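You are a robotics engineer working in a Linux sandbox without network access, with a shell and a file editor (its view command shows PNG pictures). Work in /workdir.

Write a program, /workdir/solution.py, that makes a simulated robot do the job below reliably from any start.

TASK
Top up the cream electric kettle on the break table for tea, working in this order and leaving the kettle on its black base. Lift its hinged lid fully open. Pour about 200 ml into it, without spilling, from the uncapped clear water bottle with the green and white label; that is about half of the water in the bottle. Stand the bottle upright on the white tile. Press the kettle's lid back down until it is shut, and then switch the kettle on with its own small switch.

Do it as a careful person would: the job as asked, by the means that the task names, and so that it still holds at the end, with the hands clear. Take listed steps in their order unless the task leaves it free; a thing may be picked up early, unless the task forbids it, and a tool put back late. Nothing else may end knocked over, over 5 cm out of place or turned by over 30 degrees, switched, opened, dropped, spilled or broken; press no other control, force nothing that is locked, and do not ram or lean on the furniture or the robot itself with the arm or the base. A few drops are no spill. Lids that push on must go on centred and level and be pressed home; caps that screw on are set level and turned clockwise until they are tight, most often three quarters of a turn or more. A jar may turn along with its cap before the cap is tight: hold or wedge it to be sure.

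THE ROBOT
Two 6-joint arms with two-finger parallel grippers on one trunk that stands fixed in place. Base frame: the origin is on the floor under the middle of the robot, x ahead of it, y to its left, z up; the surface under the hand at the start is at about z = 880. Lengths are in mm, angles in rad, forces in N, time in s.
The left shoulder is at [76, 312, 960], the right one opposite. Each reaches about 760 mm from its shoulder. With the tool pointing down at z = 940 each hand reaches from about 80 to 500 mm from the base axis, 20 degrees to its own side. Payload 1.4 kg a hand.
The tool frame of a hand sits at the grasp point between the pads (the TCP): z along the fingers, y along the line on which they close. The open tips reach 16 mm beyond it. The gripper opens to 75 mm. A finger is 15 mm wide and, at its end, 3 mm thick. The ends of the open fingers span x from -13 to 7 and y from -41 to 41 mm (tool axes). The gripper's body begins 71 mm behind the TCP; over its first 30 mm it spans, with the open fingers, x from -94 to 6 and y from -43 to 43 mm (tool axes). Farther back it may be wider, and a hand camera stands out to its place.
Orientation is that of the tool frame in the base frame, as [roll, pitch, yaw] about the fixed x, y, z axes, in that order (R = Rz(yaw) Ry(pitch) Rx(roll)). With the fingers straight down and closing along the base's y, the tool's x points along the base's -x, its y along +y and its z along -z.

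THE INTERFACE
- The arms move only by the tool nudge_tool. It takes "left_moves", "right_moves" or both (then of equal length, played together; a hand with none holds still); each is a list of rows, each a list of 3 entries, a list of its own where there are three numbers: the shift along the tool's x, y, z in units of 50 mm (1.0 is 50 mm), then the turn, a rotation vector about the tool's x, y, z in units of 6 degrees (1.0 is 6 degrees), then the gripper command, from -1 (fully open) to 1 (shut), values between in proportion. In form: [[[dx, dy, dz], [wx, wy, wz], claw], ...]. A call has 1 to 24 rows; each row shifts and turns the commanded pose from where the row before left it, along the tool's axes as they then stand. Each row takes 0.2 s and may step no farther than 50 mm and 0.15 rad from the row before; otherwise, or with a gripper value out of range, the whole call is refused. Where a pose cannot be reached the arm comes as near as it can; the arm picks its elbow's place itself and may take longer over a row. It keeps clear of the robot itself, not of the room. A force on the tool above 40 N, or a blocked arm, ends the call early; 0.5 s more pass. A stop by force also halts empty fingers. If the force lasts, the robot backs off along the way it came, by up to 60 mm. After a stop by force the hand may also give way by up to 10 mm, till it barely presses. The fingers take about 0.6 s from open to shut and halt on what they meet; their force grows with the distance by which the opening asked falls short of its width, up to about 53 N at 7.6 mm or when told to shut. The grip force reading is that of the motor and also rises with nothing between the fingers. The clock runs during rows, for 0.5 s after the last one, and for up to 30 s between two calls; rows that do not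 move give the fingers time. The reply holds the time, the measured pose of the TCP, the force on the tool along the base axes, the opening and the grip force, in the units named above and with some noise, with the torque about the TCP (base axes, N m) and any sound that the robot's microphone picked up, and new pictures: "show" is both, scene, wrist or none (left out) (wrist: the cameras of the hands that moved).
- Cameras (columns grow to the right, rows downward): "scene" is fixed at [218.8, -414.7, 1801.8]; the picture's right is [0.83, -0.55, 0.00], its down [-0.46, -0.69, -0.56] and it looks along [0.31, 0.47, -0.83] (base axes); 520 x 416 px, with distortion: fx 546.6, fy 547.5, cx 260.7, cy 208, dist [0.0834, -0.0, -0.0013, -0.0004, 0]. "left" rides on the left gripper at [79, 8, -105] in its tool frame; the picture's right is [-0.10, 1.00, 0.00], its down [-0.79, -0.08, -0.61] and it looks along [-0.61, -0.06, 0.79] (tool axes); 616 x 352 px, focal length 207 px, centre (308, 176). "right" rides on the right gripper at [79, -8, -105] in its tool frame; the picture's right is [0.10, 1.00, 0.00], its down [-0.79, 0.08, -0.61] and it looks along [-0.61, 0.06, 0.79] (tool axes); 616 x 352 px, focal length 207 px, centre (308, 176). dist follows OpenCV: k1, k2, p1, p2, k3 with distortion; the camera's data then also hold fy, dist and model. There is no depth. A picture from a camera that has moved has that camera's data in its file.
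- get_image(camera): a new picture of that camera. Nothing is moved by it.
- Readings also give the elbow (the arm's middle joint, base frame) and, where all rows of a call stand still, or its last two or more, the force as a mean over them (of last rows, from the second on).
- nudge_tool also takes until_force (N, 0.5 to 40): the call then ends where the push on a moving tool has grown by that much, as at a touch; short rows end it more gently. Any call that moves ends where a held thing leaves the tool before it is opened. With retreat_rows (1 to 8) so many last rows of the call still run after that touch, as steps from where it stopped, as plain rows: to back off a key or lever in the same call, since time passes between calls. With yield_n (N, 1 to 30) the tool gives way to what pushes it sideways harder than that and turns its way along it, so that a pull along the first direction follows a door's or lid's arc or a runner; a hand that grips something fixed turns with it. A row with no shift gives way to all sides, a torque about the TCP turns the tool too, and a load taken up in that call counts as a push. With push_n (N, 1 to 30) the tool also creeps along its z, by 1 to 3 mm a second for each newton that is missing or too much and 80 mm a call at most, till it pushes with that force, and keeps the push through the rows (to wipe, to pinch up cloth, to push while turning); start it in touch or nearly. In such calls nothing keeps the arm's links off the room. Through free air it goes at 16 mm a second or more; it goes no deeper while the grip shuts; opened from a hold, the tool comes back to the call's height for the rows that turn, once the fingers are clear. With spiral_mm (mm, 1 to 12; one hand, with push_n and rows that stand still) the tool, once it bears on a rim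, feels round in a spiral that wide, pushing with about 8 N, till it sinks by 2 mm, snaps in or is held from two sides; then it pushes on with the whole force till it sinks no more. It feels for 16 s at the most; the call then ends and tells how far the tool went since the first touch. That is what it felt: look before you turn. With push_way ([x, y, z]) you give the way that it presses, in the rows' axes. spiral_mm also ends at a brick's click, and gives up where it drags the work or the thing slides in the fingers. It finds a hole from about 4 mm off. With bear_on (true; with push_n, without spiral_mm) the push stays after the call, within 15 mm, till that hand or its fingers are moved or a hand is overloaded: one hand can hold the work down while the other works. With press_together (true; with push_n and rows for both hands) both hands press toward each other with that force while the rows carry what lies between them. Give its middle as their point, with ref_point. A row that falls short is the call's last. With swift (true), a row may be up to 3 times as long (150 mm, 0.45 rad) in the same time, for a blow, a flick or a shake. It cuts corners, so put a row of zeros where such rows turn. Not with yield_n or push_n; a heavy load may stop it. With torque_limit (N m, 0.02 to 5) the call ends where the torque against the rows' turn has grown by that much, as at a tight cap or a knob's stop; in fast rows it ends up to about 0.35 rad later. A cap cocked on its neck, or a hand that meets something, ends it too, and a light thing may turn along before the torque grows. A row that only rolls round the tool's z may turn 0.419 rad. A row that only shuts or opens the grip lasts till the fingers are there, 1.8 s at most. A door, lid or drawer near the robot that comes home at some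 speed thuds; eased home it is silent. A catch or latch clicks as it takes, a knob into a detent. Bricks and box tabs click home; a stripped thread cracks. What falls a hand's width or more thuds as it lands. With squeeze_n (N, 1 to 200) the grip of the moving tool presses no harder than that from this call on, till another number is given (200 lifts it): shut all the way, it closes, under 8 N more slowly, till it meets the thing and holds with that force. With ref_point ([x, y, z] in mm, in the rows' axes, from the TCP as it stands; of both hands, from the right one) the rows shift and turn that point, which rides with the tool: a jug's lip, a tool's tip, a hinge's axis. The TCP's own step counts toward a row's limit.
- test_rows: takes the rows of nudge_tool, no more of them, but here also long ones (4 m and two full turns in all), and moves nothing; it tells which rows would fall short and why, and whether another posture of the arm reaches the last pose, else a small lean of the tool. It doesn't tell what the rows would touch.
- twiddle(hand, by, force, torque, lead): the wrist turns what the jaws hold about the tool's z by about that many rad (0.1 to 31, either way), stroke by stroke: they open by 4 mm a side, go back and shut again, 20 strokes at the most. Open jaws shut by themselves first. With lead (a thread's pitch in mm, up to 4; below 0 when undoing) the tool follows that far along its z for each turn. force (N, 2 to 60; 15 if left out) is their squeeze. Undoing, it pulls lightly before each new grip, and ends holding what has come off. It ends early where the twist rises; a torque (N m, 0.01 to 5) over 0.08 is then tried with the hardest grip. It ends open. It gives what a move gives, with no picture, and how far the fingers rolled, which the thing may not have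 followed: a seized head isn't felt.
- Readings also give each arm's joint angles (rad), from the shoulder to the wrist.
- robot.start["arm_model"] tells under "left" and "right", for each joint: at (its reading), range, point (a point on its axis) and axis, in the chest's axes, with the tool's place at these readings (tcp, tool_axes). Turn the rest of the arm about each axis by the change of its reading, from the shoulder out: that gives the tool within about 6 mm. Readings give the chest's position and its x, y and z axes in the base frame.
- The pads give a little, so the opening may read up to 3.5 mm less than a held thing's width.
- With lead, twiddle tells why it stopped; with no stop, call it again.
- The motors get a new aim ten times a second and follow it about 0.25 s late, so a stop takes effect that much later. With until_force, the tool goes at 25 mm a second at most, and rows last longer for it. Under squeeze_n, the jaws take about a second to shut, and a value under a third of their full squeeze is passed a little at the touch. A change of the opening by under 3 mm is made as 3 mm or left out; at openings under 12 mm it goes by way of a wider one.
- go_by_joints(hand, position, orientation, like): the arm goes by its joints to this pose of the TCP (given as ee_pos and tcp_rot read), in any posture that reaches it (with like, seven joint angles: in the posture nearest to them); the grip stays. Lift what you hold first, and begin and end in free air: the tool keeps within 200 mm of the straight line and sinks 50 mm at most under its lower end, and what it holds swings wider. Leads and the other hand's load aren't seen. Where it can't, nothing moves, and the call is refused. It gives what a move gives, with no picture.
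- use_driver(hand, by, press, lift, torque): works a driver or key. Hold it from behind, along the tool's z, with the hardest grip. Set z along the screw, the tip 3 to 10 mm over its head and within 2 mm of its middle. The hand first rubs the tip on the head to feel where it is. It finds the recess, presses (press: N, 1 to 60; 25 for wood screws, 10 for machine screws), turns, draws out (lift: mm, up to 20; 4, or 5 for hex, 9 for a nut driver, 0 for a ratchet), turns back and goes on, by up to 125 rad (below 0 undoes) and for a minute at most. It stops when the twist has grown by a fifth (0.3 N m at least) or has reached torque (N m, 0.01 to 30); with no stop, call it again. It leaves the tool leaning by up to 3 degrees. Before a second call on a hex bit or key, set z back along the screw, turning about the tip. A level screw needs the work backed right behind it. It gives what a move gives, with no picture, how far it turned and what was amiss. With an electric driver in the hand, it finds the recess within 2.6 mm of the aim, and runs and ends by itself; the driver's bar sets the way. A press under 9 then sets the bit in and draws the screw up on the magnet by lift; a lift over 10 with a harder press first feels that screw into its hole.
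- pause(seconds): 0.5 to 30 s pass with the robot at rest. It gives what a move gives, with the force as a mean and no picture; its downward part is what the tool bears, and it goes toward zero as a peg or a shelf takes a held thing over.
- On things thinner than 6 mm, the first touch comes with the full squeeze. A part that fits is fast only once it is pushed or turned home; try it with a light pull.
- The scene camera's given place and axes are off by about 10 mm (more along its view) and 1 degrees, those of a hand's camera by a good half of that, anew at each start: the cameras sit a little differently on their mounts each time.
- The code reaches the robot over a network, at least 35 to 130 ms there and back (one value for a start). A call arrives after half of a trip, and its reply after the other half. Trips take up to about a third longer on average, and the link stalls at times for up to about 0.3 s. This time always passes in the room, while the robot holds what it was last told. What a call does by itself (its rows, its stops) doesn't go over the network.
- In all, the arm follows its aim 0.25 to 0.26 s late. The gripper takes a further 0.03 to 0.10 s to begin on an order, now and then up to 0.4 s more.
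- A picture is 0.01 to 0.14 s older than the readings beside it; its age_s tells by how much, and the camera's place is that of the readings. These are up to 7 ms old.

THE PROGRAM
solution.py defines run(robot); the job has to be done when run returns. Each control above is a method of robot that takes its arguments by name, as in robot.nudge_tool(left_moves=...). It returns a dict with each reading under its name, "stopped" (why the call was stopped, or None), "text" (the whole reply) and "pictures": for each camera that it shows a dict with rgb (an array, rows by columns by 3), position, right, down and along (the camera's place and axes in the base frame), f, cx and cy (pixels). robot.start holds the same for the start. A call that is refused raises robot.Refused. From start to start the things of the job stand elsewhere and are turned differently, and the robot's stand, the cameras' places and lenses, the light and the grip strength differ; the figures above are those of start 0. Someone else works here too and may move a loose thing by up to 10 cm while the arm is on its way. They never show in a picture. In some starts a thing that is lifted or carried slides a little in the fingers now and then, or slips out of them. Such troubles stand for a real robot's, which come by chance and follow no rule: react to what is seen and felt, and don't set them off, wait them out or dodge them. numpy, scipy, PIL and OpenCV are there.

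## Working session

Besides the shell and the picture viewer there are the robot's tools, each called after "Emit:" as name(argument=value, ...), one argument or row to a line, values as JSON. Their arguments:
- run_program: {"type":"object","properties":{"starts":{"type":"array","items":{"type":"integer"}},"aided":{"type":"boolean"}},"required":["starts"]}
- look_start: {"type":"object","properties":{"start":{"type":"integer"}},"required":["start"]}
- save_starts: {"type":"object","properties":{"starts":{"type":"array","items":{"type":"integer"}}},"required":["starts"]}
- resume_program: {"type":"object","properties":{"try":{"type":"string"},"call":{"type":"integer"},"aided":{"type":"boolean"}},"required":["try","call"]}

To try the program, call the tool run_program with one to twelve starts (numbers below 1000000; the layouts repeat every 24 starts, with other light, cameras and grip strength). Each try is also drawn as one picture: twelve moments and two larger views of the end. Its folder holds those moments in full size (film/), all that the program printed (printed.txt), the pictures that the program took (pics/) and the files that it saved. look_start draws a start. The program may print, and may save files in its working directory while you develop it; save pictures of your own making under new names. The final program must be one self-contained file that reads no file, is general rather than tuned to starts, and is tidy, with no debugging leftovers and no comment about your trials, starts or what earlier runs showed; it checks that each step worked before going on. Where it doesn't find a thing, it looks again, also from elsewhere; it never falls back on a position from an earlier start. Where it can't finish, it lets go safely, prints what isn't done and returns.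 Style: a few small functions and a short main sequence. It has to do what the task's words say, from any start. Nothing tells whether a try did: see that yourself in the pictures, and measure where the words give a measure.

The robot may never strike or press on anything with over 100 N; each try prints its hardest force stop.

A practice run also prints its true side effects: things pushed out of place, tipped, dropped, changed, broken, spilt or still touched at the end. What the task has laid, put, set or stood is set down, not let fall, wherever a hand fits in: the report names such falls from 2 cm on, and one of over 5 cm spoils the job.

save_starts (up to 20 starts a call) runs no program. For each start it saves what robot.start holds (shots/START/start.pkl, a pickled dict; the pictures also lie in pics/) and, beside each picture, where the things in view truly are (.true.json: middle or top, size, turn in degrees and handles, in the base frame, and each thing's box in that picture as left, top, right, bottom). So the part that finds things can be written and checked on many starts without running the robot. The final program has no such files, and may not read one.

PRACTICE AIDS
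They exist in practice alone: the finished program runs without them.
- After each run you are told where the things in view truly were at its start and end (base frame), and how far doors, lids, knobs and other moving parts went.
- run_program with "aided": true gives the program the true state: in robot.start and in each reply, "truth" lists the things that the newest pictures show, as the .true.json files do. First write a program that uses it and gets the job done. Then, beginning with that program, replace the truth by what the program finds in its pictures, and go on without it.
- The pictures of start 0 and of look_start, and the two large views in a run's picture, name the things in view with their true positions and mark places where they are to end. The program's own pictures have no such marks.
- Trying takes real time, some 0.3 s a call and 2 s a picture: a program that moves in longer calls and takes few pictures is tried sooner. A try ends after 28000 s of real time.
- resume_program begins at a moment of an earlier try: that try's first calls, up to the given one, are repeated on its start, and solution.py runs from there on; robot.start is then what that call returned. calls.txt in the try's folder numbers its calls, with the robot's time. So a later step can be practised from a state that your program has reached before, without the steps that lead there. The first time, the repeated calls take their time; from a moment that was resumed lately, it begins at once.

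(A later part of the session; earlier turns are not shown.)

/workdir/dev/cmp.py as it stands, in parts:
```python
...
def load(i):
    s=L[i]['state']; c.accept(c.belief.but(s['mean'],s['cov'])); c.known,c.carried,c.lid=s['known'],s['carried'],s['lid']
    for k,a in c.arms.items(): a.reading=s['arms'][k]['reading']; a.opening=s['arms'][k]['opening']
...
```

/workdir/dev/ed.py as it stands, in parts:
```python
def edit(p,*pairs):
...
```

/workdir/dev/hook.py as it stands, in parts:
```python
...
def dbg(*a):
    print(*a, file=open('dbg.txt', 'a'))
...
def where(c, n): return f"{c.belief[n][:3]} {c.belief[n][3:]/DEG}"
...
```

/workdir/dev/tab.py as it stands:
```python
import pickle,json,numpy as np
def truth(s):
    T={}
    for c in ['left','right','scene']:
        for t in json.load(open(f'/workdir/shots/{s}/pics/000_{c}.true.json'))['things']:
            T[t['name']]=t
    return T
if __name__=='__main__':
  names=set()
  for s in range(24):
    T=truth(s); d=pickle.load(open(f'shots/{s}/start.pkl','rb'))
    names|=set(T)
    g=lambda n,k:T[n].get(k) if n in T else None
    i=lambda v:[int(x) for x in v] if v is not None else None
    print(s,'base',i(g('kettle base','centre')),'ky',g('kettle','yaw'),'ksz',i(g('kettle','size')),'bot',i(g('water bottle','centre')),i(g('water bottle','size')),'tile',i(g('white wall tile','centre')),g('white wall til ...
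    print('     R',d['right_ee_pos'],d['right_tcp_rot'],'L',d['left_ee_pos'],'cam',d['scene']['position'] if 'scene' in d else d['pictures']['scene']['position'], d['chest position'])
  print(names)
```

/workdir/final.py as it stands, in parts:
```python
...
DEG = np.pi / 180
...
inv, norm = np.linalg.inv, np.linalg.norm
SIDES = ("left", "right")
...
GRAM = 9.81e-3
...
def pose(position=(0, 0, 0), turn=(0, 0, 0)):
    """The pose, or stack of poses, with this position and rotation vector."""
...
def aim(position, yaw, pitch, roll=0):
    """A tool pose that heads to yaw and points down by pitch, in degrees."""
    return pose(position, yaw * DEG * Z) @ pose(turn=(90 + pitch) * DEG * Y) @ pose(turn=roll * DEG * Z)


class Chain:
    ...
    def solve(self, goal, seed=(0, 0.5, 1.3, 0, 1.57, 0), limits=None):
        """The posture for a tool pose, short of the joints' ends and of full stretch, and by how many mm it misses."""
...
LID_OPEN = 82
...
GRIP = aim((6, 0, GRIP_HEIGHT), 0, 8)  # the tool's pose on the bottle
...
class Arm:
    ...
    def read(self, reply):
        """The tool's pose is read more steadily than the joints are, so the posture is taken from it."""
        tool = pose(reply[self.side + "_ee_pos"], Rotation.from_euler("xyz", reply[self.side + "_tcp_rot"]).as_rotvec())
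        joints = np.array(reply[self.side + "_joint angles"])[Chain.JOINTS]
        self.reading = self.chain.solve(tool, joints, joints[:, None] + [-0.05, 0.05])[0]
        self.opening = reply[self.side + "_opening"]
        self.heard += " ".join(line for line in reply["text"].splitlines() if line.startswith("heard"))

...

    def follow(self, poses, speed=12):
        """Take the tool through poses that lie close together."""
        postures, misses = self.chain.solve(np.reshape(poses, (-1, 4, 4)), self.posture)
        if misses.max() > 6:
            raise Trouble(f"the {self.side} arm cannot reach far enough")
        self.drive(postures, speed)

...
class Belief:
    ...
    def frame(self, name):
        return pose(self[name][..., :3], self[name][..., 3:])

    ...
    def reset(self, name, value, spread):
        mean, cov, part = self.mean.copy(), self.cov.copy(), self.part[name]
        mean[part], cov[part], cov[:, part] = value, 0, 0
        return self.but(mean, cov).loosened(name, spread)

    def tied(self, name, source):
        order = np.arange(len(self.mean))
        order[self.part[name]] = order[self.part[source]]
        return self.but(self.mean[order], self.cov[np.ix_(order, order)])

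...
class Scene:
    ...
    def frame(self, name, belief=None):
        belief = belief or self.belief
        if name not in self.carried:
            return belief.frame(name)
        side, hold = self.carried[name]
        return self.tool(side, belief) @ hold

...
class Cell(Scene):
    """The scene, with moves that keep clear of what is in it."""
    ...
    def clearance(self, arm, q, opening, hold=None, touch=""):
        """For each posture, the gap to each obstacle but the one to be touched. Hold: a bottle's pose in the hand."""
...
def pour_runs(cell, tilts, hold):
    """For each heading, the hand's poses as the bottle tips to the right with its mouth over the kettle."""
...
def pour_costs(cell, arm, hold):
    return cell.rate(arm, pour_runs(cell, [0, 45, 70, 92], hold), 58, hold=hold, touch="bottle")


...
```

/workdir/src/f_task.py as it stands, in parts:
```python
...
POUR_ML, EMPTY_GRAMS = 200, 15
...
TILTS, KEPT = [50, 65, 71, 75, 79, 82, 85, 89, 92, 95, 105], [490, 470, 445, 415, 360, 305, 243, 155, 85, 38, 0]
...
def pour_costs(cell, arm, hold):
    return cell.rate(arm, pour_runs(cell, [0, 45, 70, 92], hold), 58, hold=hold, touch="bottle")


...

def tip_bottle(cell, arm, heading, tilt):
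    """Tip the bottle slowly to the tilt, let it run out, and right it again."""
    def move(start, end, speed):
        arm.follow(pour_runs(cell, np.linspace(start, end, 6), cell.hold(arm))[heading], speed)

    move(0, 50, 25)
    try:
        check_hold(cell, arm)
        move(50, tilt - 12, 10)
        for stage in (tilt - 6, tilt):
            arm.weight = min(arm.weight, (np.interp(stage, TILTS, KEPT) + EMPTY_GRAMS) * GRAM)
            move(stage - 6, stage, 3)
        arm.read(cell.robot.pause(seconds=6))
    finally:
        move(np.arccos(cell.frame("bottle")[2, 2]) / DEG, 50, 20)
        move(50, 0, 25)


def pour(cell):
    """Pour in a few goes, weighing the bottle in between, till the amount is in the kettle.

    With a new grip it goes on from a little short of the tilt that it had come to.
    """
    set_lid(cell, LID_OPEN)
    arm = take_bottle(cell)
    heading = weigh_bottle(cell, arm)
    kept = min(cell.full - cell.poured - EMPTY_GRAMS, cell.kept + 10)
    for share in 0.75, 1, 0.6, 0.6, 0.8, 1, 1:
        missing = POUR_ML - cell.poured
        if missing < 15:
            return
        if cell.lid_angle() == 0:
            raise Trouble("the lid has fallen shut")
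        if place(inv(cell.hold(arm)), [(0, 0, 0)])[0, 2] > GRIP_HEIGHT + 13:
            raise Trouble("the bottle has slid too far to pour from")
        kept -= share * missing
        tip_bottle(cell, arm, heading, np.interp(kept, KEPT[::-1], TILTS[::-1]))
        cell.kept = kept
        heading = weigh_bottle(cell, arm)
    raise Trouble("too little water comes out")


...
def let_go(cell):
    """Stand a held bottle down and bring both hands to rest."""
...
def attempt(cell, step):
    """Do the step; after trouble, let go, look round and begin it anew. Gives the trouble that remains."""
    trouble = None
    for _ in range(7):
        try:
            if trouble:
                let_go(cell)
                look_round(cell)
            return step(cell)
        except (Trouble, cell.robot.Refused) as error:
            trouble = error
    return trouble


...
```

```bash
cd /workdir && cat src/[a-f]_*.py | cmp - final.py && cat > dev/margin.py <<'EOF'
"offline: reach margin of the pour, by slide of the bottle and by kettle shift away from the robot"
import pickle,sys; sys.path.insert(0,'/workdir/dev')
from tab import truth
exec(open('/workdir/final.py').read()); np.set_printoptions(precision=1,suppress=True,linewidth=220)
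for n in range(24):
    R=type('R',(),{})(); R.start=pickle.load(open(f'/workdir/shots/{n}/start.pkl','rb')); c=Cell(R); T=truth(n); k=T['kettle']['centre']
    for a in c.arms.values(): a.reading=a.chain.solve(aim((270,170*(1 if a.side=='left' else -1),1185),0,49))[0]
    out=[]
    for side in SIDES:
        a=c.arms[side]
        for dx,slide in ((0,0),(0,6),(0,13),(10,0),(10,13),(25,0)):
            c.belief=c.belief.reset('kettle',[k[0]+dx,k[1]+31,880,0,0,0],[0]*6).tied('room','kettle'); c.known={'kettle'}; c.lid=LID_OPEN
            hold=inv(GRIP)@pose(-slide*Z); runs=pour_runs(c,[0,45,70,92],hold)
            q,m=a.chain.solve(runs); room=c.clearance(a,q,58,hold=hold,touch='bottle').min(1).min(1); cost=pour_costs(c,a,hold)
            mm=np.where(room>0,m.max(1),np.inf); i=cost.argmin() if np.isfinite(cost.min()) else mm.argmin()
            out.append(f"{side[0]} {np.isfinite(cost).sum():2d} h{-100+6*i} m{mm[i]:.0f}@{m[i].argmax()} e{q[i,:,2].min():.2f}" if side=='right' or (dx,slide)==(0,0) else '')
    print(n,k[:2],' | '.join(o for o in out if o))
EOF
python3 dev/margin.py
```

```text
0 [720.0, -133.0] l  0 h-10 m30@2 e0.45 | r  6 h20 m0@1 e0.88 | r  6 h20 m0@2 e0.86 | r  5 h20 m0@1 e0.83 | r  6 h26 m0@3 e0.87 | r  5 h20 m0@2 e0.71 | r  5 h26 m0@3 e0.70
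1 [770.0, -233.0] l  0 h-4 m106@2 e0.45 | r  6 h20 m0@0 e0.67 | r  6 h20 m0@1 e0.63 | r  5 h20 m0@3 e0.56 | r  5 h26 m0@2 e0.55 | r  2 h26 m1@1 e0.45 | r  0 h32 m8@2 e0.45
2 [770.0, -233.0] l  0 h-4 m106@2 e0.45 | r  6 h20 m0@1 e0.68 | r  6 h20 m0@2 e0.63 | r  5 h20 m0@2 e0.56 | r  5 h26 m0@1 e0.56 | r  2 h26 m1@1 e0.45 | r  0 h32 m8@2 e0.45
3 [770.0, -233.0] l  0 h-4 m106@2 e0.45 | r  6 h20 m0@2 e0.67 | r  6 h20 m0@3 e0.62 | r  5 h20 m0@0 e0.56 | r  5 h26 m0@2 e0.55 | r  2 h26 m2@1 e0.45 | r  0 h32 m8@2 e0.45
4 [720.0, -233.0] l  0 h-10 m74@2 e0.45 | r  9 h20 m0@1 e1.17 | r  9 h14 m0@2 e1.09 | r  7 h14 m0@2 e1.07 | r  8 h20 m0@1 e1.09 | r  7 h14 m0@2 e0.98 | r  8 h20 m0@2 e0.96
5 [720.0, -183.0] l  0 h-10 m51@2 e0.45 | r  8 h20 m0@2 e1.06 | r  8 h14 m0@2 e0.95 | r  6 h14 m0@1 e0.93 | r  7 h20 m0@2 e0.97 | r  6 h14 m0@0 e0.83 | r  7 h26 m0@3 e0.90
6 [720.0, -183.0] l  0 h-10 m51@2 e0.45 | r  8 h20 m0@2 e1.06 | r  8 h14 m0@2 e0.95 | r  6 h14 m0@2 e0.93 | r  7 h20 m0@1 e0.97 | r  6 h14 m0@1 e0.83 | r  7 h26 m0@0 e0.90
7 [720.0, 17.0] l  9 h8 m0@2 e0.83 | r  0 h20 m38@0 e0.45 | r  0 h20 m40@0 e0.45 | r  0 h14 m59@0 e0.45 | r  0 h20 m45@1 e0.45 | r  0 h14 m64@0 e0.45 | r  0 h20 m54@1 e0.45
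8 [770.0, -233.0] l  0 h-4 m106@2 e0.45 | r  6 h20 m0@0 e0.67 | r  6 h20 m0@0 e0.63 | r  5 h20 m0@1 e0.56 | r  5 h26 m0@2 e0.56 | r  2 h26 m1@1 e0.45 | r  0 h32 m8@2 e0.45
9 [720.0, -283.0] l  0 h-10 m98@2 e0.45 | r 10 h20 m0@3 e1.24 | r 10 h14 m0@0 e1.17 | r  8 h14 m0@3 e1.15 | r  9 h20 m0@3 e1.17 | r  8 h14 m0@1 e1.07 | r  9 h20 m0@3 e1.05
10 [720.0, -183.0] l  0 h-10 m51@2 e0.45 | r  8 h20 m0@2 e1.06 | r  8 h14 m0@2 e0.95 | r  6 h14 m0@3 e0.93 | r  7 h20 m0@3 e0.97 | r  6 h14 m0@2 e0.83 | r  7 h26 m0@1 e0.90
11 [720.0, -183.0] l  0 h-10 m51@2 e0.45 | r  8 h20 m0@3 e1.06 | r  8 h14 m0@1 e0.95 | r  6 h14 m0@1 e0.93 | r  7 h20 m0@1 e0.97 | r  6 h20 m0@2 e0.92 | r  7 h26 m0@3 e0.89
12 [720.0, -183.0] l  0 h-10 m51@2 e0.45 | r  8 h20 m0@0 e1.06 | r  8 h14 m0@0 e0.95 | r  6 h14 m0@0 e0.93 | r  7 h20 m0@2 e0.97 | r  6 h20 m0@0 e0.92 | r  7 h26 m0@3 e0.89
13 [720.0, -283.0] l  0 h-10 m98@2 e0.45 | r 10 h20 m0@2 e1.24 | r 10 h14 m0@0 e1.17 | r  8 h14 m0@1 e1.15 | r  9 h20 m0@2 e1.16 | r  8 h14 m0@3 e1.07 | r  9 h20 m0@2 e1.05
14 [720.0, -133.0] l  0 h-10 m30@2 e0.45 | r  6 h20 m0@0 e0.88 | r  6 h20 m0@2 e0.86 | r  5 h20 m0@2 e0.83 | r  6 h26 m0@2 e0.87 | r  5 h20 m0@1 e0.71 | r  5 h26 m0@0 e0.69
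15 [720.0, -183.0] l  0 h-10 m50@2 e0.45 | r  8 h20 m0@3 e1.06 | r  8 h14 m0@1 e0.95 | r  6 h14 m0@3 e0.93 | r  7 h20 m0@3 e0.97 | r  6 h14 m0@3 e0.83 | r  7 h26 m0@1 e0.90
16 [720.0, -183.0] l  0 h-10 m50@2 e0.45 | r  8 h20 m0@0 e1.06 | r  8 h14 m0@0 e0.96 | r  6 h14 m0@2 e0.93 | r  7 h20 m0@2 e0.97 | r  6 h14 m0@3 e0.83 | r  7 h26 m0@1 e0.90
17 [720.0, -233.0] l  0 h-10 m73@2 e0.45 | r  9 h20 m0@3 e1.17 | r  9 h14 m0@0 e1.09 | r  7 h14 m0@0 e1.07 | r  8 h20 m0@3 e1.09 | r  7 h14 m0@1 e0.98 | r  8 h20 m0@1 e0.97
18 [720.0, -133.0] l  0 h-10 m30@2 e0.45 | r  6 h20 m0@2 e0.88 | r  6 h20 m0@1 e0.85 | r  5 h20 m0@1 e0.83 | r  6 h26 m0@1 e0.87 | r  5 h20 m0@1 e0.71 | r  5 h26 m0@3 e0.69
19 [720.0, -183.0] l  0 h-10 m50@2 e0.45 | r  8 h20 m0@0 e1.06 | r  8 h14 m0@1 e0.96 | r  6 h14 m0@3 e0.93 | r  7 h20 m0@0 e0.97 | r  6 h14 m0@2 e0.83 | r  7 h26 m0@3 e0.90
20 [720.0, -233.0] l  0 h-10 m74@2 e0.45 | r  9 h20 m0@0 e1.17 | r  9 h14 m0@3 e1.09 | r  7 h14 m0@1 e1.06 | r  8 h20 m0@3 e1.09 | r  7 h14 m0@1 e0.98 | r  8 h20 m0@3 e0.96
21 [720.0, -183.0] l  0 h-10 m51@2 e0.45 | r  8 h20 m0@1 e1.06 | r  8 h14 m0@3 e0.95 | r  6 h14 m0@2 e0.93 | r  7 h20 m0@1 e0.97 | r  6 h20 m0@2 e0.92 | r  7 h26 m0@0 e0.89
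22 [720.0, -233.0] l  0 h-10 m73@2 e0.45 | r  9 h20 m0@2 e1.17 | r  9 h14 m0@3 e1.09 | r  7 h14 m0@3 e1.07 | r  8 h20 m0@3 e1.09 | r  7 h14 m0@1 e0.98 | r  8 h20 m0@2 e0.97
23 [720.0, -183.0] l  0 h-10 m50@2 e0.45 | r  8 h20 m0@3 e1.06 | r  8 h14 m0@3 e0.96 | r  6 h14 m0@3 e0.93 | r  7 h20 m0@3 e0.97 | r  6 h14 m0@1 e0.83 | r  7 h26 m0@3 e0.90
```

```bash
cd /workdir && for d in runs/0*_start*; do s=${d##*start}; l=$((s%24)); if [ $l = 1 -o $l = 2 -o $l = 3 -o $l = 8 ]; then echo -n "$d L$l calls $(wc -l < $d/calls.txt) "; [ -f $d/dbg.txt ] && (grep -a "find kettle" $d/dbg.txt | tail -1; tail -1 $d/dbg.txt) || echo; fi; done; sed -n 460,628p final.py
```

```text
runs/009_start1 L1 calls 5 
runs/010_start2 L2 calls 5 
runs/010_start3 L3 calls 5 
runs/011_start1 L1 calls 76   22 find kettle True [ 775.4 -195.3  879.6] [-0.  -0.   0.9]
end real 277 errors {'left': array([-1.5,  0.9, -0.7,  3.7, -1.4,  1. ]), 'right': array([ 2. ,  0.3,  0. , -0.7,  1.9, -1.9])}
runs/014_start1 L1 calls 223   209 find kettle True [ 775.9 -193.1  878.1] [0.  0.  1.4]
end real 575 errors {'left': array([-1.1,  0.4,  0.3,  2.9, -1.3,  1.3]), 'right': array([ 1.6,  0.2,  0.1, -1.3,  2.1, -1.2])}
runs/015_start2 L2 calls 225   214 find kettle True [ 772.5 -217.2  880. ] [-0.   0.  -1.2]
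end real 751 errors {'left': array([ 1.3, -0.3, -2. , -1.4, -1.1, -2.2]), 'right': array([-0.8,  0.9, -1.2,  1.7,  1.1, -0.3])}
runs/015_start3 L3 calls 111   35 find kettle True [ 761.3 -205.9  880.1] [-0.   0.  -0.5]
end real 255 errors {'left': array([ 0.1,  0.2, -0.7,  3.2, -0.6,  0.5]), 'right': array([ 0.2,  1.2, -0.6,  4.1,  2.4,  1.1])}
runs/018_start3 L3 calls 306   295 find kettle True [ 761.  -211.9  880.1] [ 0.   0.  -0.6]
end real 735 errors {'left': array([ 0.5,  0.4, -0.7,  3.1, -0.2,  1.1]), 'right': array([ 0. ,  1.1, -0.8,  4.2,  2.6,  1.5])}
runs/020_start25 L1 calls 316   304 find kettle True [ 776.7 -193.1  878.6] [ 0.  -0.   1.2]
end real 538 errors {'left': array([-1.2, -0.3,  1.3,  2.5, -1.5,  1. ]), 'right': array([ 1.7,  0.4, -0.3, -1.1,  2.5, -0.9])}
runs/020_start32 L8 calls 307   296 find kettle True [ 766.5 -195.6  881.2] [-0.  -0.  -0.6]
end real 548 errors {'left': array([-1. ,  0.5, -0.2,  4.2, -0.2, -1.6]), 'right': array([ 0.8,  0.7, -0.9,  2.3,  0.8,  2.6])}
runs/024_start104 L8 calls 309 
runs/025_start121 L1 calls 312 
runs/025_start122 L2 calls 306 
runs/025_start123 L3 calls 308 
runs/027_start2408 L8 calls 310 
runs/027_start4801 L1 calls 357 
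runs/027_start7202 L2 calls 307 
runs/027_start96003 L3 calls 306 
runs/028_start2408 L8 calls 309   299 find kettle True [ 767.3 -195.6  880.6] [-0.   0.   0.2]
end real 742 errors {'left': array([-0.6,  0.2, -0. ,  4.2, -0.1, -1.5]), 'right': array([ 0.7,  0.8, -0.8,  2. ,  0.9,  2.8])}
runs/031_start6001 L1 calls 312 
runs/031_start70010 L2 calls 439 
runs/032_start70010 L2 calls 394 
        mean, cov, part = self.mean.copy(), self.cov.copy(), self.part[name]
        mean[part], cov[part], cov[:, part] = value, 0, 0
        return self.but(mean, cov).loosened(name, spread)

    def tied(self, name, source):
        order = np.arange(len(self.mean))
        order[self.part[name]] = order[self.part[source]]
        return self.but(self.mean[order], self.cov[np.ix_(order, order)])

    def updated(self, guess, slopes, misses, weights, tolerance):
        """The belief after measurements that are linearised at the guess; outliers count little."""
        change = guess.mean - self.mean
        misses = misses + slopes @ change
        for _ in range(5):
            weighted = slopes.T * (weights / (1 + ((misses - slopes @ change) / tolerance) ** 2))
            cov = np.linalg.solve(np.eye(len(change)) + self.cov @ weighted @ slopes, self.cov)
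            change = cov @ weighted @ misses
        return self.but(self.mean + change, (cov + cov.T) / 2)


# x range, y range, step and turns to search through; the share of the outline that confirms a thing, and that finds it
Search = namedtuple("Search", "x y step turns confirms finds")
SEARCH = {"kettle": Search((550, 900), (-400, 250), 50, (-30, 0, 30), 0.35, 0.5),
          "tile": Search((300, 700), (-400, 300), 30, range(0, 180, 12), 0.25, 0.42),
          "bottle": Search((330, 760), (-380, 320), 15, (0,), 0.19, 0.3)}


class Scene:
    """Where the things stand and where the hands truly are."""

    def __init__(self, robot):
        self.robot, self.arms = robot, {side: Arm(robot, side) for side in SIDES}
        self.belief = Belief([*SIDES, *(side + " camera" for side in SIDES), *SEARCH, "room"])
        for side in SIDES:
            self.belief = self.belief.loosened(side, np.array([0.7, 1, 1.5, 2.5, 2, 2.5]) * DEG)
            self.belief = self.belief.loosened(side + " camera", [3.5, 3.5, 6] + [0.3 * DEG] * 3)
        self.shapes = {"kettle": kettle_shape(0), "tile": tile_shape(), "bottle": bottle_shape()}
        self.known, self.carried, self.views, self.lid, self.label = set(), {}, [], 0, None
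        self.pictured = {side: arm.reading for side, arm in self.arms.items()}

    def tool(self, side, belief):
        return self.arms[side].chain.tool(self.arms[side].reading + belief[side])

    def frame(self, name, belief=None):
        belief = belief or self.belief
        if name not in self.carried:
            return belief.frame(name)
        side, hold = self.carried[name]
        return self.tool(side, belief) @ hold

    def camera(self, view, belief):
        return self.tool(view.side, belief) @ self.arms[view.side].seat @ belief.frame(view.side + " camera")

    def seen(self, view, name, belief):
        return inv(self.camera(view, belief)) @ self.frame(name, belief)

    def accept(self, belief):
        self.belief = belief
        for side, arm in self.arms.items():
            arm.errors = belief[side]

    def photograph(self, sides=SIDES):
        """Take new pictures. The reading errors of an arm that has moved may have changed a little."""
        self.views = [View(side, self.robot.get_image(camera=side)["pictures"][side]) for side in sides]
        for side, arm in self.arms.items():
            moved = min(norm(arm.reading - self.pictured[side]) / 0.5 + 0.1, 1)
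            self.belief = self.belief.loosened(side, [moved * (0.3 if arm.weight else 0.15) * DEG] * 6)
            self.pictured[side] = arm.reading
            for name, shape in hand_shapes(arm.opening).items():
                name = f"{side} {name}"
                self.shapes[name], self.carried[name] = shape, (side, np.eye(4))
                self.known.add(name)

    def covers(self, name, views=None):
        """For each picture, the depths of all that may hide the thing."""
        return {view: cv2.erode(view.depths([(self.shapes[other], self.seen(view, other, self.belief))
                                             for other in sorted(self.known - {name})]), np.ones((5, 5)))
                for view in views or self.views}

    def slopes(self, view, name, points, belief):
        """How the points move in the picture with each number of the belief."""
        count = len(belief.mean)
        nudged = belief.but(belief.mean + 1e-4 * np.eye(count + 1, count, -1), None)
        pixels = view.pixels(place(self.seen(view, name, nudged), points))
        return np.moveaxis(pixels[1:] - pixels[0], 0, -1) / 1e-4

    def doubt(self, view, name, belief):
        """By how many pixels the thing may lie off its expected place in the picture."""
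        slopes = self.slopes(view, name, self.shapes[name].middles.mean(0, keepdims=True), belief)[0]
        return np.clip(3 * np.sqrt(np.diag(slopes @ belief.cov @ slopes.T).max()), 2, 44)

    def fit(self, name, shape, covers, prior, reach=None):
        """Fit the outline to the pictures. Gives the share of it that lies on edges, and the new belief."""
        belief, share = prior, 0
        for turn, near in enumerate((5, 4, 3, 2, 2)):
            found, length = [], 25
            for view, cover in covers.items():
                frame = self.seen(view, name, belief)
                cover = np.minimum(cover, view.depths([(shape, frame)]))
                points, pixels, normals, slopes = view.outline(shape, frame, cover)
                if len(points) >= 10:
                    shift = view.best_shift(pixels, slopes, 0 if turn else reach or self.doubt(view, name, prior))[1]
                    offsets, clear = view.edges(pixels + shift, normals, slopes, near)
                    found.append((np.einsum("pa,pas->ps", normals, self.slopes(view, name, points, belief)),
                                  offsets + normals @ shift, clear))
                    length += norm(slopes, axis=1).sum()
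            if not found:
                return 0, prior
            slopes, misses, clear = map(np.concatenate, zip(*found))
            share = (clear * np.exp(-0.5 * misses ** 2)).sum() / length
            belief = prior.updated(belief, slopes, misses, clear ** 2, near / 3 if turn else 6)
        return share, belief

    def likely_places(self, name, covers, reach):
        """The few places on the table where the thing's outline fits the pictures best."""
        x, y, step, turns = SEARCH[name][:4]
        places = np.array(list(product(range(*x, step), range(*y, step), [TABLE], [0], [0], np.radians(turns))))
        fits, lengths = np.zeros(len(places)), np.full(len(places), 25.0)
        for view, cover in covers.items():
            for i, frame in enumerate(inv(self.camera(view, self.belief)) @ pose(places[:, :3], places[:, 3:])):
                _, pixels, _, slopes = view.outline(self.shapes[name], frame, cover)
                fits[i] += view.best_shift(pixels, slopes, reach)[0]
                lengths[i] += norm(slopes, axis=1).sum()
        places = places[np.argsort(-fits / lengths)]
        for _ in range(4):
            yield places[0]
            places = places[norm(places - places[0], axis=1) > 1.5 * step]

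    def confirm(self, name):
        """Is the thing in the pictures where it is expected? Gives the share of its outline found there, else 0."""
        if name not in self.known:
            return 0
        share, belief = self.fit(name, self.shapes[name], self.covers(name), self.belief)
        if share < SEARCH[name].confirms:
            return 0
        self.accept(belief)
        return share

    def find(self, name):
        """Is the thing in the pictures, where it is expected or anywhere else on the table?"""
        search, before = SEARCH[name], self.belief
        best = self.confirm(name)
        if best < search.finds:
            covers, reach = self.covers(name), 36 if name == "kettle" else search.step / 3
            spread = [search.step, search.step] + ([3, 0, 0, 0] if name == "bottle" else [1, 0, 0, 12 * DEG])
            for spot in self.likely_places(name, covers, reach):
                share, belief = self.fit(name, self.shapes[name], covers, before.reset(name, spot, spread), reach)
                if share > max(search.finds, best + 0.04):
                    best = share
                    self.accept(belief.tied("room", name) if name == "kettle" and name not in self.known else belief)
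            if best:
                self.known.add(name)
        return best > 0

    def calibrate_cameras(self):
        """Find from the fingers in the pictures how each camera sits on its hand."""
        for view in self.views:
            name = view.side + " fingers"
            share, belief = self.fit(name, self.shapes[name], self.covers(name, [view]), self.belief)
            if share > 0.45:
                self.accept(belief)

    def label_prints(self, view, holds):
        """The edges of the green print that the picture shows on the label, for each pose of the bottle in the hand."""
        eye = inv(self.arms[view.side].seat @ self.belief.frame(view.side + " camera"))
        green = sample(view.greenness, view.pixels(place(eye @ holds, LABEL)))
        prints = np.tanh((green[:, 19:] - green[:, :-19]) / 0.08)
        return prints / (norm(prints, axis=1, keepdims=True) + 1e-6)
```

```bash
cd /workdir && cp final.py dev/final_v031.py && python3 - <<'EOF'
import sys; sys.path.insert(0,'dev')
from ed import edit
edit('c_arm.py',
 ('''    def follow(self, poses, speed=12):
        """Take the tool through poses that lie close together."""''',
  '''    def follow(self, poses, speed=12, slack=6):
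        """Take the tool through poses that lie close together, falling short of them by slack mm at most."""'''),
 ('if misses.max() > 6:','if misses.max() > slack:'))
edit('f_task.py',
 ('hold), 58, hold=hold, touch="bottle")','hold), 58, slack=9, hold=hold, touch="bottle")'),
 (('def tip_bottle(','def pour(cell)'),
'''def tip_bottle(cell, arm, heading, tilt):
    """Tip the bottle slowly to the tilt and let it run out. It is righted again even after trouble."""
    def move(start, end, speed, slack=13):
        arm.follow(pour_runs(cell, np.linspace(start, end, 12), cell.hold(arm))[heading], speed, slack)

    try:
        move(0, 50, 25)
        check_hold(cell, arm)
        move(50, tilt - 12, 10)
        for stage in (tilt - 6, tilt):
            arm.weight = min(arm.weight, (np.interp(stage, TILTS, KEPT) + EMPTY_GRAMS) * GRAM)
            move(stage - 6, stage, 3)
        arm.read(cell.robot.pause(seconds=6))
    finally:
        move(np.arccos(cell.frame("bottle")[2, 2]) / DEG, 0, 20, slack=np.inf)


'''),
 ('''            if trouble:
                let_go(cell)
''','''            if trouble:
                print(f"Beginning the step anew, as {trouble}.")
                let_go(cell)
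'''))
EOF
sh build.sh && diff dev/final_v031.py final.py
cat > dev/short.py <<'EOF'

# ======== injected: a shorter arm while pouring, and once a much shorter one at 50 degrees
_pour, _check, _tip = pour, check_hold, tip_bottle
STATE = dict(tipping=False, tips=0)
def limit(cell, want):
    "raise the elbow's stop till the best heading misses by want mm"
    arm = cell.arms['right']; hold = cell.hold(arm); hold = inv(GRIP) if hold is None else hold
    for e in np.arange(0.45, 1.3, 0.01):
        arm.chain.easy[2, 0] = e
        q, m = arm.chain.solve(pour_runs(cell, [0, 45, 70, 92], hold))
        ok = cell.clearance(arm, q, 58, hold=hold, touch='bottle').min((1, 2)) > 0
        if m.max(1)[ok].min() >= want: break
    dbg('INJECT elbow', e, 'miss', m.max(1)[ok].min()); return e
def check_hold(cell, arm):
    r = _check(cell, arm)
    if STATE['tipping'] and STATE['tips'] == 1: limit(cell, 20)
    return r
def tip_bottle(cell, arm, heading, tilt):
    STATE.update(tipping=True, tips=STATE['tips'] + 1); limit(cell, 7)
    heading = pour_costs(cell, arm, cell.hold(arm)).argmin()
    try: _tip(cell, arm, heading, tilt)
    finally: STATE['tipping'] = False; arm.chain.easy[2, 0] = 0.45; dbg('   tilt after', np.arccos(cell.frame("bottle")[2, 2]) / DEG)
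EOF
cat dev/short.py >> solution.py; python3 -c "import ast;ast.parse(open('solution.py').read())"; python3 dev/plan.py 1 7 9 2>&1 | cut -c1-260
```

```text
315,316c315,316
<     def follow(self, poses, speed=12):
<         """Take the tool through poses that lie close together."""
---
>     def follow(self, poses, speed=12, slack=6):
>         """Take the tool through poses that lie close together, falling short of them by slack mm at most."""
318c318
<         if misses.max() > 6:
---
>         if misses.max() > slack:
925c925
<     return cell.rate(arm, pour_runs(cell, [0, 45, 70, 92], hold), 58, hold=hold, touch="bottle")
---
>     return cell.rate(arm, pour_runs(cell, [0, 45, 70, 92], hold), 58, slack=9, hold=hold, touch="bottle")
989,991c989,991
<     """Tip the bottle slowly to the tilt, let it run out, and right it again."""
<     def move(start, end, speed):
<         arm.follow(pour_runs(cell, np.linspace(start, end, 6), cell.hold(arm))[heading], speed)
---
>     """Tip the bottle slowly to the tilt and let it run out. It is righted again even after trouble."""
>     def move(start, end, speed, slack=13):
>         arm.follow(pour_runs(cell, np.linspace(start, end, 12), cell.hold(arm))[heading], speed, slack)
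993d992
<     move(0, 50, 25)
994a994
>         move(0, 50, 25)
1002,1003c1002
<         move(np.arccos(cell.frame("bottle")[2, 2]) / DEG, 50, 20)
<         move(50, 0, 25)
---
>         move(np.arccos(cell.frame("bottle")[2, 2]) / DEG, 0, 20, slack=np.inf)
1153a1153
>                 print(f"Beginning the step anew, as {trouble}.")
1 R y-5 p-2 j3 1.4 c46/46 l427 | R y7 p8 j3 2.5 c48/48 l229 | R y19 p7 j3 1.0 c41/32 l256 | R y19 p7 j3 1.0 c41/41 l0 | R y19 p7 j3 1.0 c41/41 l0 | R y1 p8 j3 2.5 c36/36 l310 | R y-2 p4 j3 1.4 c25/25 l471 | R y29 p41 j3 1.0 c40/40 l527 worst 25 13s
7 L y14 p-7 j3 1.3 c42/42 l398 | L y-15 p8 j3 2.5 c35/35 l268 | L y7 p7 j3 1.3 c37/32 l160 | L y7 p7 j3 1.3 c37/37 l0 | L y7 p7 j3 1.3 c37/37 l0 | L y-15 p8 j3 2.3 c36/36 l323 | L y1 p-7 j3 1.4 c45/44 l410 | L y-30 p3 j3 1.4 c47/47 l392 | L y-41 p31 j3 1.3 c25
9 R y-15 p3 j3 1.5 c52/52 l382 | R y91 p7 j3 1.5 c35/35 l272 | R y19 p8 j3 1.4 c41/2 l253 | R y19 p8 j3 1.4 c41/41 l0 | R y19 p8 j3 1.4 c41/41 l0 | R y13 p8 j3 2.6 c35/35 l259 | R y0 p15 j3 1.2 c26/26 l412 | R y29 p41 j3 1.3 c40/40 l420 worst 7 14s
```

Emit:
run_program(
  starts=[70010,4801,32],
)

```text
start 70010: the program ran to its end; ended at 539 s after 451 calls; force stops 0; side effects: none; picture: runs/033_start70010/film.png
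truly, at the start (base frame, mm): kettle lid middle [771.0, -205.0, 1095.0], turned to -0.0 degrees (shut 0.0, open 82.0); water bottle middle [623.0, -99.0, 986.0], turned -51.0 degrees; kettle middle [770.0, -233.0, 994.0], turned -90.0 degrees; white wall tile middle [456.0, -112.0, 884.0], turned -39.0 degrees; kettle switch middle [673.0, -258.0, 918.0], turned to 0.0 degrees (shut 0.0, open 14.0); enamel mug middle [490.0, 270.0, 920.0], turned -120.0 degrees; teaspoon middle [500.0, 420.0, 887.0], turned -170.0 degrees; enamel mug middle [490.0, 130.0, 920.0], turned -180.0 degrees; microwave door middle [378.0, -594.0, 1021.0], turned to 0.0 degrees (shut 0.0, open 100.0); dish towel middle [663.0, 347.0, 881.0], its own corners [[593.0, 451.0, 881.0], [587.0, 254.0, 881.0], [725.0, 246.0, 881.0], [732.0, 443.0, 881.0]], 100% lying open; ham sandwich middle [650.0, 480.0, 898.0]; paper cup middle [670.0, 50.0, 936.0], turned -180.0 degrees
truly, at the end (base frame, mm): kettle lid middle [771.0, -205.0, 1095.0], turned to -0.0 degrees (shut 0.0, open 82.0); water bottle middle [455.0, -117.0, 994.0], turned -63.0 degrees; kettle middle [770.0, -233.0, 994.0], turned -91.0 degrees; white wall tile middle [456.0, -112.0, 884.0], turned -39.0 degrees; kettle switch middle [674.0, -255.0, 909.0], turned to 14.0 degrees (shut 0.0, open 14.0); enamel mug middle [490.0, 130.0, 920.0], turned -180.0 degrees; enamel mug middle [490.0, 270.0, 920.0], turned -120.0 degrees; teaspoon middle [500.0, 420.0, 887.0], turned -170.0 degrees
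truly, parts that move: kettle lid turns from 0 (shut) to 82 (open) degrees: -0 at the start, -0 to 82 on the way, -0 at the end; kettle switch turns from 0 (shut) to 14 (open) degrees: 0 at the start, 0 to 14 on the way, 14 at the end; microwave door turns from 0 (shut) to 100 (open) degrees: 0 at the start, 0 to 0 on the way, 0 at the end; radio tuning knob turns from 0 (shut) to 270 (open) degrees: 0 at the start, 0 to 0 on the way, 0 at the end; radio volume knob turns from 0 (shut) to 270 (open) degrees: 0 at the start, 0 to 0 on the way, 0 at the end
Beginning the step anew, as the right arm cannot reach far enough.
Beginning the step anew, as the right arm stopped early: stopped (right hand): the held thing left the tool; the commanded pose is now the measured one.
Done: about 187 ml poured, the lid is shut and the kettle is on.

start 4801: the program ran to its end; ended at 504 s after 419 calls; force stops 0; side effects: none; picture: runs/033_start4801/film.png
truly, at the start (base frame, mm): kettle lid middle [771.0, -205.0, 1095.0], turned to -0.0 degrees (shut 0.0, open 82.0); water bottle middle [456.0, -51.0, 986.0], turned -117.0 degrees; kettle middle [770.0, -233.0, 994.0], turned -90.0 degrees; white wall tile middle [461.0, -257.0, 884.0], turned -107.0 degrees; kettle switch middle [673.0, -258.0, 918.0], turned to 0.0 degrees (shut 0.0, open 14.0); enamel mug middle [490.0, 270.0, 920.0], turned -120.0 degrees; enamel mug middle [490.0, 130.0, 920.0], turned -180.0 degrees; microwave door middle [378.0, -594.0, 1021.0], turned to 0.0 degrees (shut 0.0, open 100.0); dish towel middle [663.0, 347.0, 881.0], its own corners [[593.0, 451.0, 881.0], [587.0, 254.0, 881.0], [725.0, 246.0, 881.0], [732.0, 443.0, 881.0]], 100% lying open; ham sandwich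 middle [650.0, 480.0, 898.0]; paper cup middle [670.0, 50.0, 936.0], turned -180.0 degrees
truly, at the end (base frame, mm): kettle lid middle [772.0, -206.0, 1095.0], turned to -0.0 degrees (shut 0.0, open 82.0); water bottle middle [458.0, -258.0, 994.0], turned -129.0 degrees; kettle middle [771.0, -234.0, 994.0], turned -90.0 degrees; white wall tile middle [461.0, -257.0, 884.0], turned -107.0 degrees; kettle switch middle [676.0, -258.0, 909.0], turned to 14.0 degrees (shut 0.0, open 14.0); enamel mug middle [490.0, 130.0, 920.0], turned -180.0 degrees; enamel mug middle [490.0, 270.0, 920.0], turned -120.0 degrees; teaspoon middle [500.0, 420.0, 887.0], turned -170.0 degrees
truly, parts that move: kettle lid turns from 0 (shut) to 82 (open) degrees: -0 at the start, -0 to 82 on the way, -0 at the end; kettle switch turns from 0 (shut) to 14 (open) degrees: 0 at the start, 0 to 14 on the way, 14 at the end; microwave door turns from 0 (shut) to 100 (open) degrees: 0 at the start, 0 to 0 on the way, 0 at the end; radio tuning knob turns from 0 (shut) to 270 (open) degrees: 0 at the start, 0 to 0 on the way, 0 at the end; radio volume knob turns from 0 (shut) to 270 (open) degrees: 0 at the start, 0 to 0 on the way, 0 at the end
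Beginning the step anew, as the right arm cannot reach far enough.
Done: about 197 ml poured, the lid is shut and the kettle is on.

start 32: the program ran to its end; ended at 495 s after 417 calls; force stops 0; side effects: none; picture: runs/033_start32/film.png
truly, at the start (base frame, mm): kettle lid middle [771.0, -205.0, 1095.0], turned to -0.0 degrees (shut 0.0, open 82.0); water bottle middle [581.0, -63.0, 986.0], turned -71.0 degrees; kettle middle [770.0, -233.0, 994.0], turned -90.0 degrees; white wall tile middle [443.0, -101.0, 884.0], turned 72.0 degrees; kettle switch middle [673.0, -258.0, 918.0], turned to 0.0 degrees (shut 0.0, open 14.0); enamel mug middle [490.0, 270.0, 920.0], turned -120.0 degrees; teaspoon middle [500.0, 420.0, 887.0], turned -170.0 degrees; enamel mug middle [490.0, 130.0, 920.0], turned -180.0 degrees; microwave door middle [378.0, -594.0, 1021.0], turned to 0.0 degrees (shut 0.0, open 100.0); dish towel middle [663.0, 347.0, 881.0], its own corners [[593.0, 451.0, 881.0], [587.0, 254.0, 881.0], [725.0, 246.0, 881.0], [732.0, 443.0, 881.0]], 100% lying open; ham sandwich middle [650.0, 480.0, 898.0]; paper cup middle [670.0, 50.0, 936.0], turned -180.0 degrees
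truly, at the end (base frame, mm): kettle lid middle [772.0, -207.0, 1095.0], turned to -0.0 degrees (shut 0.0, open 82.0); water bottle middle [442.0, -105.0, 994.0], turned -85.0 degrees; kettle middle [771.0, -235.0, 994.0], turned -92.0 degrees; white wall tile middle [443.0, -101.0, 884.0], turned 72.0 degrees; kettle switch middle [675.0, -255.0, 909.0], turned to 14.0 degrees (shut 0.0, open 14.0); enamel mug middle [490.0, 130.0, 920.0], turned -180.0 degrees; enamel mug middle [490.0, 270.0, 920.0], turned -120.0 degrees; teaspoon middle [500.0, 420.0, 887.0], turned -170.0 degrees
truly, parts that move: kettle lid turns from 0 (shut) to 82 (open) degrees: -0 at the start, -0 to 82 on the way, -0 at the end; kettle switch turns from 0 (shut) to 14 (open) degrees: 0 at the start, 0 to 14 on the way, 14 at the end; microwave door turns from 0 (shut) to 100 (open) degrees: 0 at the start, 0 to 0 on the way, 0 at the end; radio tuning knob turns from 0 (shut) to 270 (open) degrees: 0 at the start, 0 to 0 on the way, 0 at the end; radio volume knob turns from 0 (shut) to 270 (open) degrees: 0 at the start, 0 to 0 on the way, 0 at the end
Beginning the step anew, as the right arm cannot reach far enough.
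Done: about 208 ml poured, the lid is shut and the kettle is on.
```

```bash
cd /workdir && cp final.py solution.py && for s in 70010 4801 32; do echo "=== $s"; grep -a -n "INJECT\|tilt after\|TROUBLE\|tip_bottle\|weigh \|STOPPED\|REFUSED\|track_bottle\|heard" runs/033_start$s/dbg.txt | cut -c1-170; done; grep -a "follow" runs/033_start70010/dbg.txt | sed -n 6,40p | cut -c1-150
```

```text
=== 70010
82:  80 track_bottle 0.95 True slid [0.7 0.  0.8] [ 0. -2.  0.]
85:  105 weigh 407
86:  107 track_bottle 0.95 True slid [0.7 0.  0.8] [ 0. -2.  0.]
91:INJECT elbow 0.7700000000000002 miss 7.455698287204445
92:== tip_bottle call 108 real 119
94:  115 track_bottle 0.85 True slid [-0.6  0.  -1.4] [ 0. -4.  0.]
96:INJECT elbow 0.9200000000000004 miss 20.08701269825315
97:TROUBLE 116 the right arm cannot reach far enough
99:   tilt after 2.9741959879161293
147:STOPPED stopped (right hand): the held thing left the tool; the commanded pose is now the measured one
148:TROUBLE 179 the right arm stopped early: stopped (right hand): the held thing left the tool; the commanded pose is now the measured one
192:  225 track_bottle 0.98 True slid [-0.  0.  0.] [0. 0. 0.]
195:  250 weigh 431
196:  252 track_bottle 0.97 True slid [-0.  0.  0.] [0. 0. 0.]
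201:INJECT elbow 0.8100000000000003 miss 7.394133083152159
202:== tip_bottle call 253 real 242
204:  260 track_bottle 0.96 True slid [-0.  0.  0.] [0. 0. 0.]
210:  295 tip_bottle asked 84.8 poured before -24
211:   tilt after 1.6632498143114294
212:  297 track_bottle 0.95 True slid [-0.  0.  0.] [0. 0. 0.]
215:  320 weigh 285
216:  322 track_bottle 0.95 True slid [-0.  0.  0.] [0. 0. 0.]
221:INJECT elbow 0.8100000000000003 miss 7.122504604353496
222:== tip_bottle call 323 real 458
224:  330 track_bottle 0.95 True slid [-0.  0.  0.] [0. 0. 0.]
230:  364 tip_bottle asked 88.4 poured before 121
231:   tilt after 1.9843269933186005
232:  366 track_bottle 0.95 True slid [-0.  0.  0.] [0. 0. 0.]
235:  389 weigh 220
236:  391 track_bottle 0.95 True slid [-0.  0.  0.] [0. 0. 0.]
241:  400 track_bottle 0.93 True slid [-0.  0.  0.] [0. 0. 0.]
270:   >> 429 heard: click
287:   >> 446 heard: click
=== 4801
86:  77 track_bottle 0.98 True slid [-0.  0.  0.] [0. 0. 0.]
89:  106 weigh 421
90:  108 track_bottle 0.94 True slid [-0.  0.  0.] [0. 0. 0.]
95:INJECT elbow 0.7500000000000002 miss 7.142790145383864
96:== tip_bottle call 109 real 123
98:  116 track_bottle 0.92 True slid [-0.  0.  0.] [0. 0. 0.]
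100:INJECT elbow 0.9700000000000004 miss 20.543502882245527
101:TROUBLE 117 the right arm cannot reach far enough
103:   tilt after 1.0438118306860287
156:  184 track_bottle 0.98 True slid [-0.  0.  0.] [0. 0. 0.]
159:  212 weigh 426
160:  214 track_bottle 0.90 True slid [ 0.  0. -1.] [0. 0. 0.]
165:INJECT elbow 0.7500000000000002 miss 7.1846960428118765
166:== tip_bottle call 215 real 221
168:  222 track_bottle 0.86 True slid [ 0.  0. -1.] [0. 0. 0.]
174:  257 tip_bottle asked 84.3 poured before -6
175:   tilt after 1.6466676555981232
176:  259 track_bottle 0.85 True slid [-4.  0. -6.] [0. 0. 0.]
179:  282 weigh 316
180:  284 track_bottle 0.81 True slid [-4.  0. -6.] [0. 0. 0.]
185:INJECT elbow 0.6700000000000002 miss 7.359950910171159
186:== tip_bottle call 285 real 435
188:  292 track_bottle 0.80 True slid [-4.  0. -6.] [0. 0. 0.]
194:  327 tip_bottle asked 88.7 poured before 105
195:   tilt after 1.7139748404401616
196:  329 track_bottle 0.84 True slid [-4.  0. -6.] [0. 0. 0.]
199:  352 weigh 223
200:  354 track_bottle 0.81 True slid [-4.  0. -6.] [0. 0. 0.]
205:  364 track_bottle 0.63 True slid [-5.3  0.  -8.2] [ 0. -2.  0.]
234:   >> 395 heard: click
249:   >> 413 heard: click
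=== 32
82:  81 track_bottle 0.98 True slid [-0.  0.  0.] [0. 0. 0.]
85:  108 weigh 425
86:  110 track_bottle 0.96 True slid [-0.  0.  0.] [0. 0. 0.]
91:INJECT elbow 0.8800000000000003 miss 7.584329831533085
92:== tip_bottle call 111 real 119
94:  119 track_bottle 0.93 True slid [-0.  0.  0.] [0. 0. 0.]
96:INJECT elbow 1.0600000000000005 miss 20.77820645722217
97:TROUBLE 120 the right arm cannot reach far enough
99:   tilt after 0.875565689305358
148:  183 track_bottle 0.98 True slid [-0.  0.  0.] [0. 0. 0.]
151:  209 weigh 435
152:  211 track_bottle 0.96 True slid [-0.  0.  0.] [0. 0. 0.]
157:INJECT elbow 0.8700000000000003 miss 7.47144828445238
158:== tip_bottle call 212 real 206
160:  220 track_bottle 0.94 True slid [-0.  0.  0.] [0. 0. 0.]
166:  254 tip_bottle asked 84.1 poured before -10
167:   tilt after 1.8468720524206694
168:  256 track_bottle 0.95 True slid [-0.  0.  0.] [0. 0. 0.]
171:  280 weigh 313
172:  282 track_bottle 0.96 True slid [-0.  0.  0.] [0. 0. 0.]
177:INJECT elbow 0.8700000000000003 miss 7.337725150952222
178:== tip_bottle call 283 real 411
180:  291 track_bottle 0.94 True slid [-0.  0.  0.] [0. 0. 0.]
186:  326 tip_bottle asked 88.1 poured before 112
187:   tilt after 1.708830588493148
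188:  328 track_bottle 0.95 True slid [-0.  0.  0.] [0. 0. 0.]
191:  352 weigh 217
192:  354 track_bottle 0.96 True slid [-0.  0.  0.] [0. 0. 0.]
197:  364 track_bottle 0.94 True slid [-0.  0.  0.] [0. 0. 0.]
230:   >> 393 heard: click
246:   >> 412 heard: click
  78 follow r p [ 638. -104. 1019.] err [  1.4   1.2 -15.7] rot [-0.4  1.   0.1]
  113 follow r p [ 702. -105. 1149.] err [-2.8  1.6  5.7] rot [-0.3 -0.4 -0. ]
  122 follow r p [ 686. -102. 1115.] err [  3.2  -0.3 -12.1] rot [ 0.   1.3 -0.2]
  130 follow r p [ 638. -105. 1011.] err [-0.2 -0.4  8.2] rot [-0.1 -0.6  0.3]
  133 follow r p [ 639. -105.  997.] err [ 0.7 -0.5  6.3] rot [ 0.  -0.7 -0.1]
  137 follow r p [ 552. -135. 1005.] err [  1.2   1.1 -10.2] rot [-0.3  1.2 -0.1]
  164 follow r p [ 586. -129.  989.] err [-2.9 -1.1 -0.7] rot [ 0.1  0.5 -0.1]
  168 follow r p [ 643. -109.  995.] err [ 0.4 -0.4  5. ] rot [ 0.2 -0.7  0.2]
  182 follow r p [ 562. -139. 1089.] err [ 2.   1.3 -4.6] rot [-0.2  0.6 -0.2]
  209 follow r p [ 589. -130.  989.] err [-2.6 -0.5 -0.5] rot [-0.   0.4 -0.1]
  213 follow r p [ 645. -111.  994.] err [ 0.3 -0.6  4.1] rot [ 0.3 -0.7 -0. ]
  223 follow r p [ 647. -109. 1021.] err [  2.3   1.5 -14. ] rot [-0.2  0.8  0.2]
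  258 follow r p [ 698. -109. 1148.] err [-3.2  0.5  4.3] rot [-0.4 -0.2 -0. ]
  267 follow r p [ 701. -108. 1164.] err [-3.2  1.   8.3] rot [-0.1 -0.7  0.1]
  274 follow r p [ 703. -108. 1162.] err [-2.8  1.2  3.9] rot [-0.6 -0.3 -0. ]
  282 follow r p [ 705. -108. 1157.] err [-1.4  1.1 -3.8] rot [-0.9  0.7 -0. ]
  295 follow r p [ 678. -107. 1113.] err [  2.9  -0.4 -12.7] rot [-0.1  1.7 -0.1]
  328 follow r p [ 699. -109. 1146.] err [-2.8  0.4  2.5] rot [-0.8  0.1 -0.1]
  338 follow r p [ 702. -108. 1162.] err [-3.   1.5  5.4] rot [-0.7 -0.4  0.1]
  344 follow r p [ 702. -108. 1167.] err [-3.8  1.6  7.2] rot [-0.2 -0.4  0.2]
  351 follow r p [ 705. -108. 1163.] err [-2.1  1.4  0.8] rot [-0.5  0.3 -0.1]
  364 follow r p [ 678. -108. 1113.] err [  2.7  -0.7 -12.5] rot [-0.  2.  0.]
  402 follow r p [ 468. -120. 1014.] err [0.4 0.1 3.7] rot [-0.2  0.   0.2]
  405 follow r p [ 468. -120. 1001.] err [ 0.  -0.4  2.6] rot [-0.1 -0.2  0.1]
  409 follow r p [ 377. -132. 1020.] err [2.2 0.9 0.6] rot [ 0.3 -0.3  0.3]
  421 follow r p [ 739. -293. 1179.] err [-3.6 -1.6  5.5] rot [ 0.  -0.5  0.2]
  425 follow r p [ 764. -287. 1173.] err [-0.3  0.3  0.1] rot [ 0.1 -0.   0. ]
  433 follow r p [ 679. -199. 1142.] err [ 3.3 -0.7 -7.7] rot [-0.1  1.1  0. ]
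  442 follow r p [ 664. -276.  952.] err [-3.3 -1.4  3.2] rot [ 0.  -0.   0.3]
  444 follow r p [ 672. -275.  935.] err [ 4.7 -0.2  6.4] rot [-0.1 -1.2  0.1]
  445 follow r p [ 672. -274.  933.] err [4.5 0.4 4.2] rot [ 0.1 -1.1 -0.2]
  446 follow r p [ 667. -275.  924.] err [-0.4 -0.3 -4.2] rot [ 0.   0.6 -0.4]
  447 follow r p [ 670. -274.  944.] err [ 2.4  0.5 -4. ] rot [-0.  -0.  -0.5]
  448 follow r p [ 645. -284.  973.] err [ 4.9  1.7 -8.7] rot [-0.   0.6 -0.8]
```

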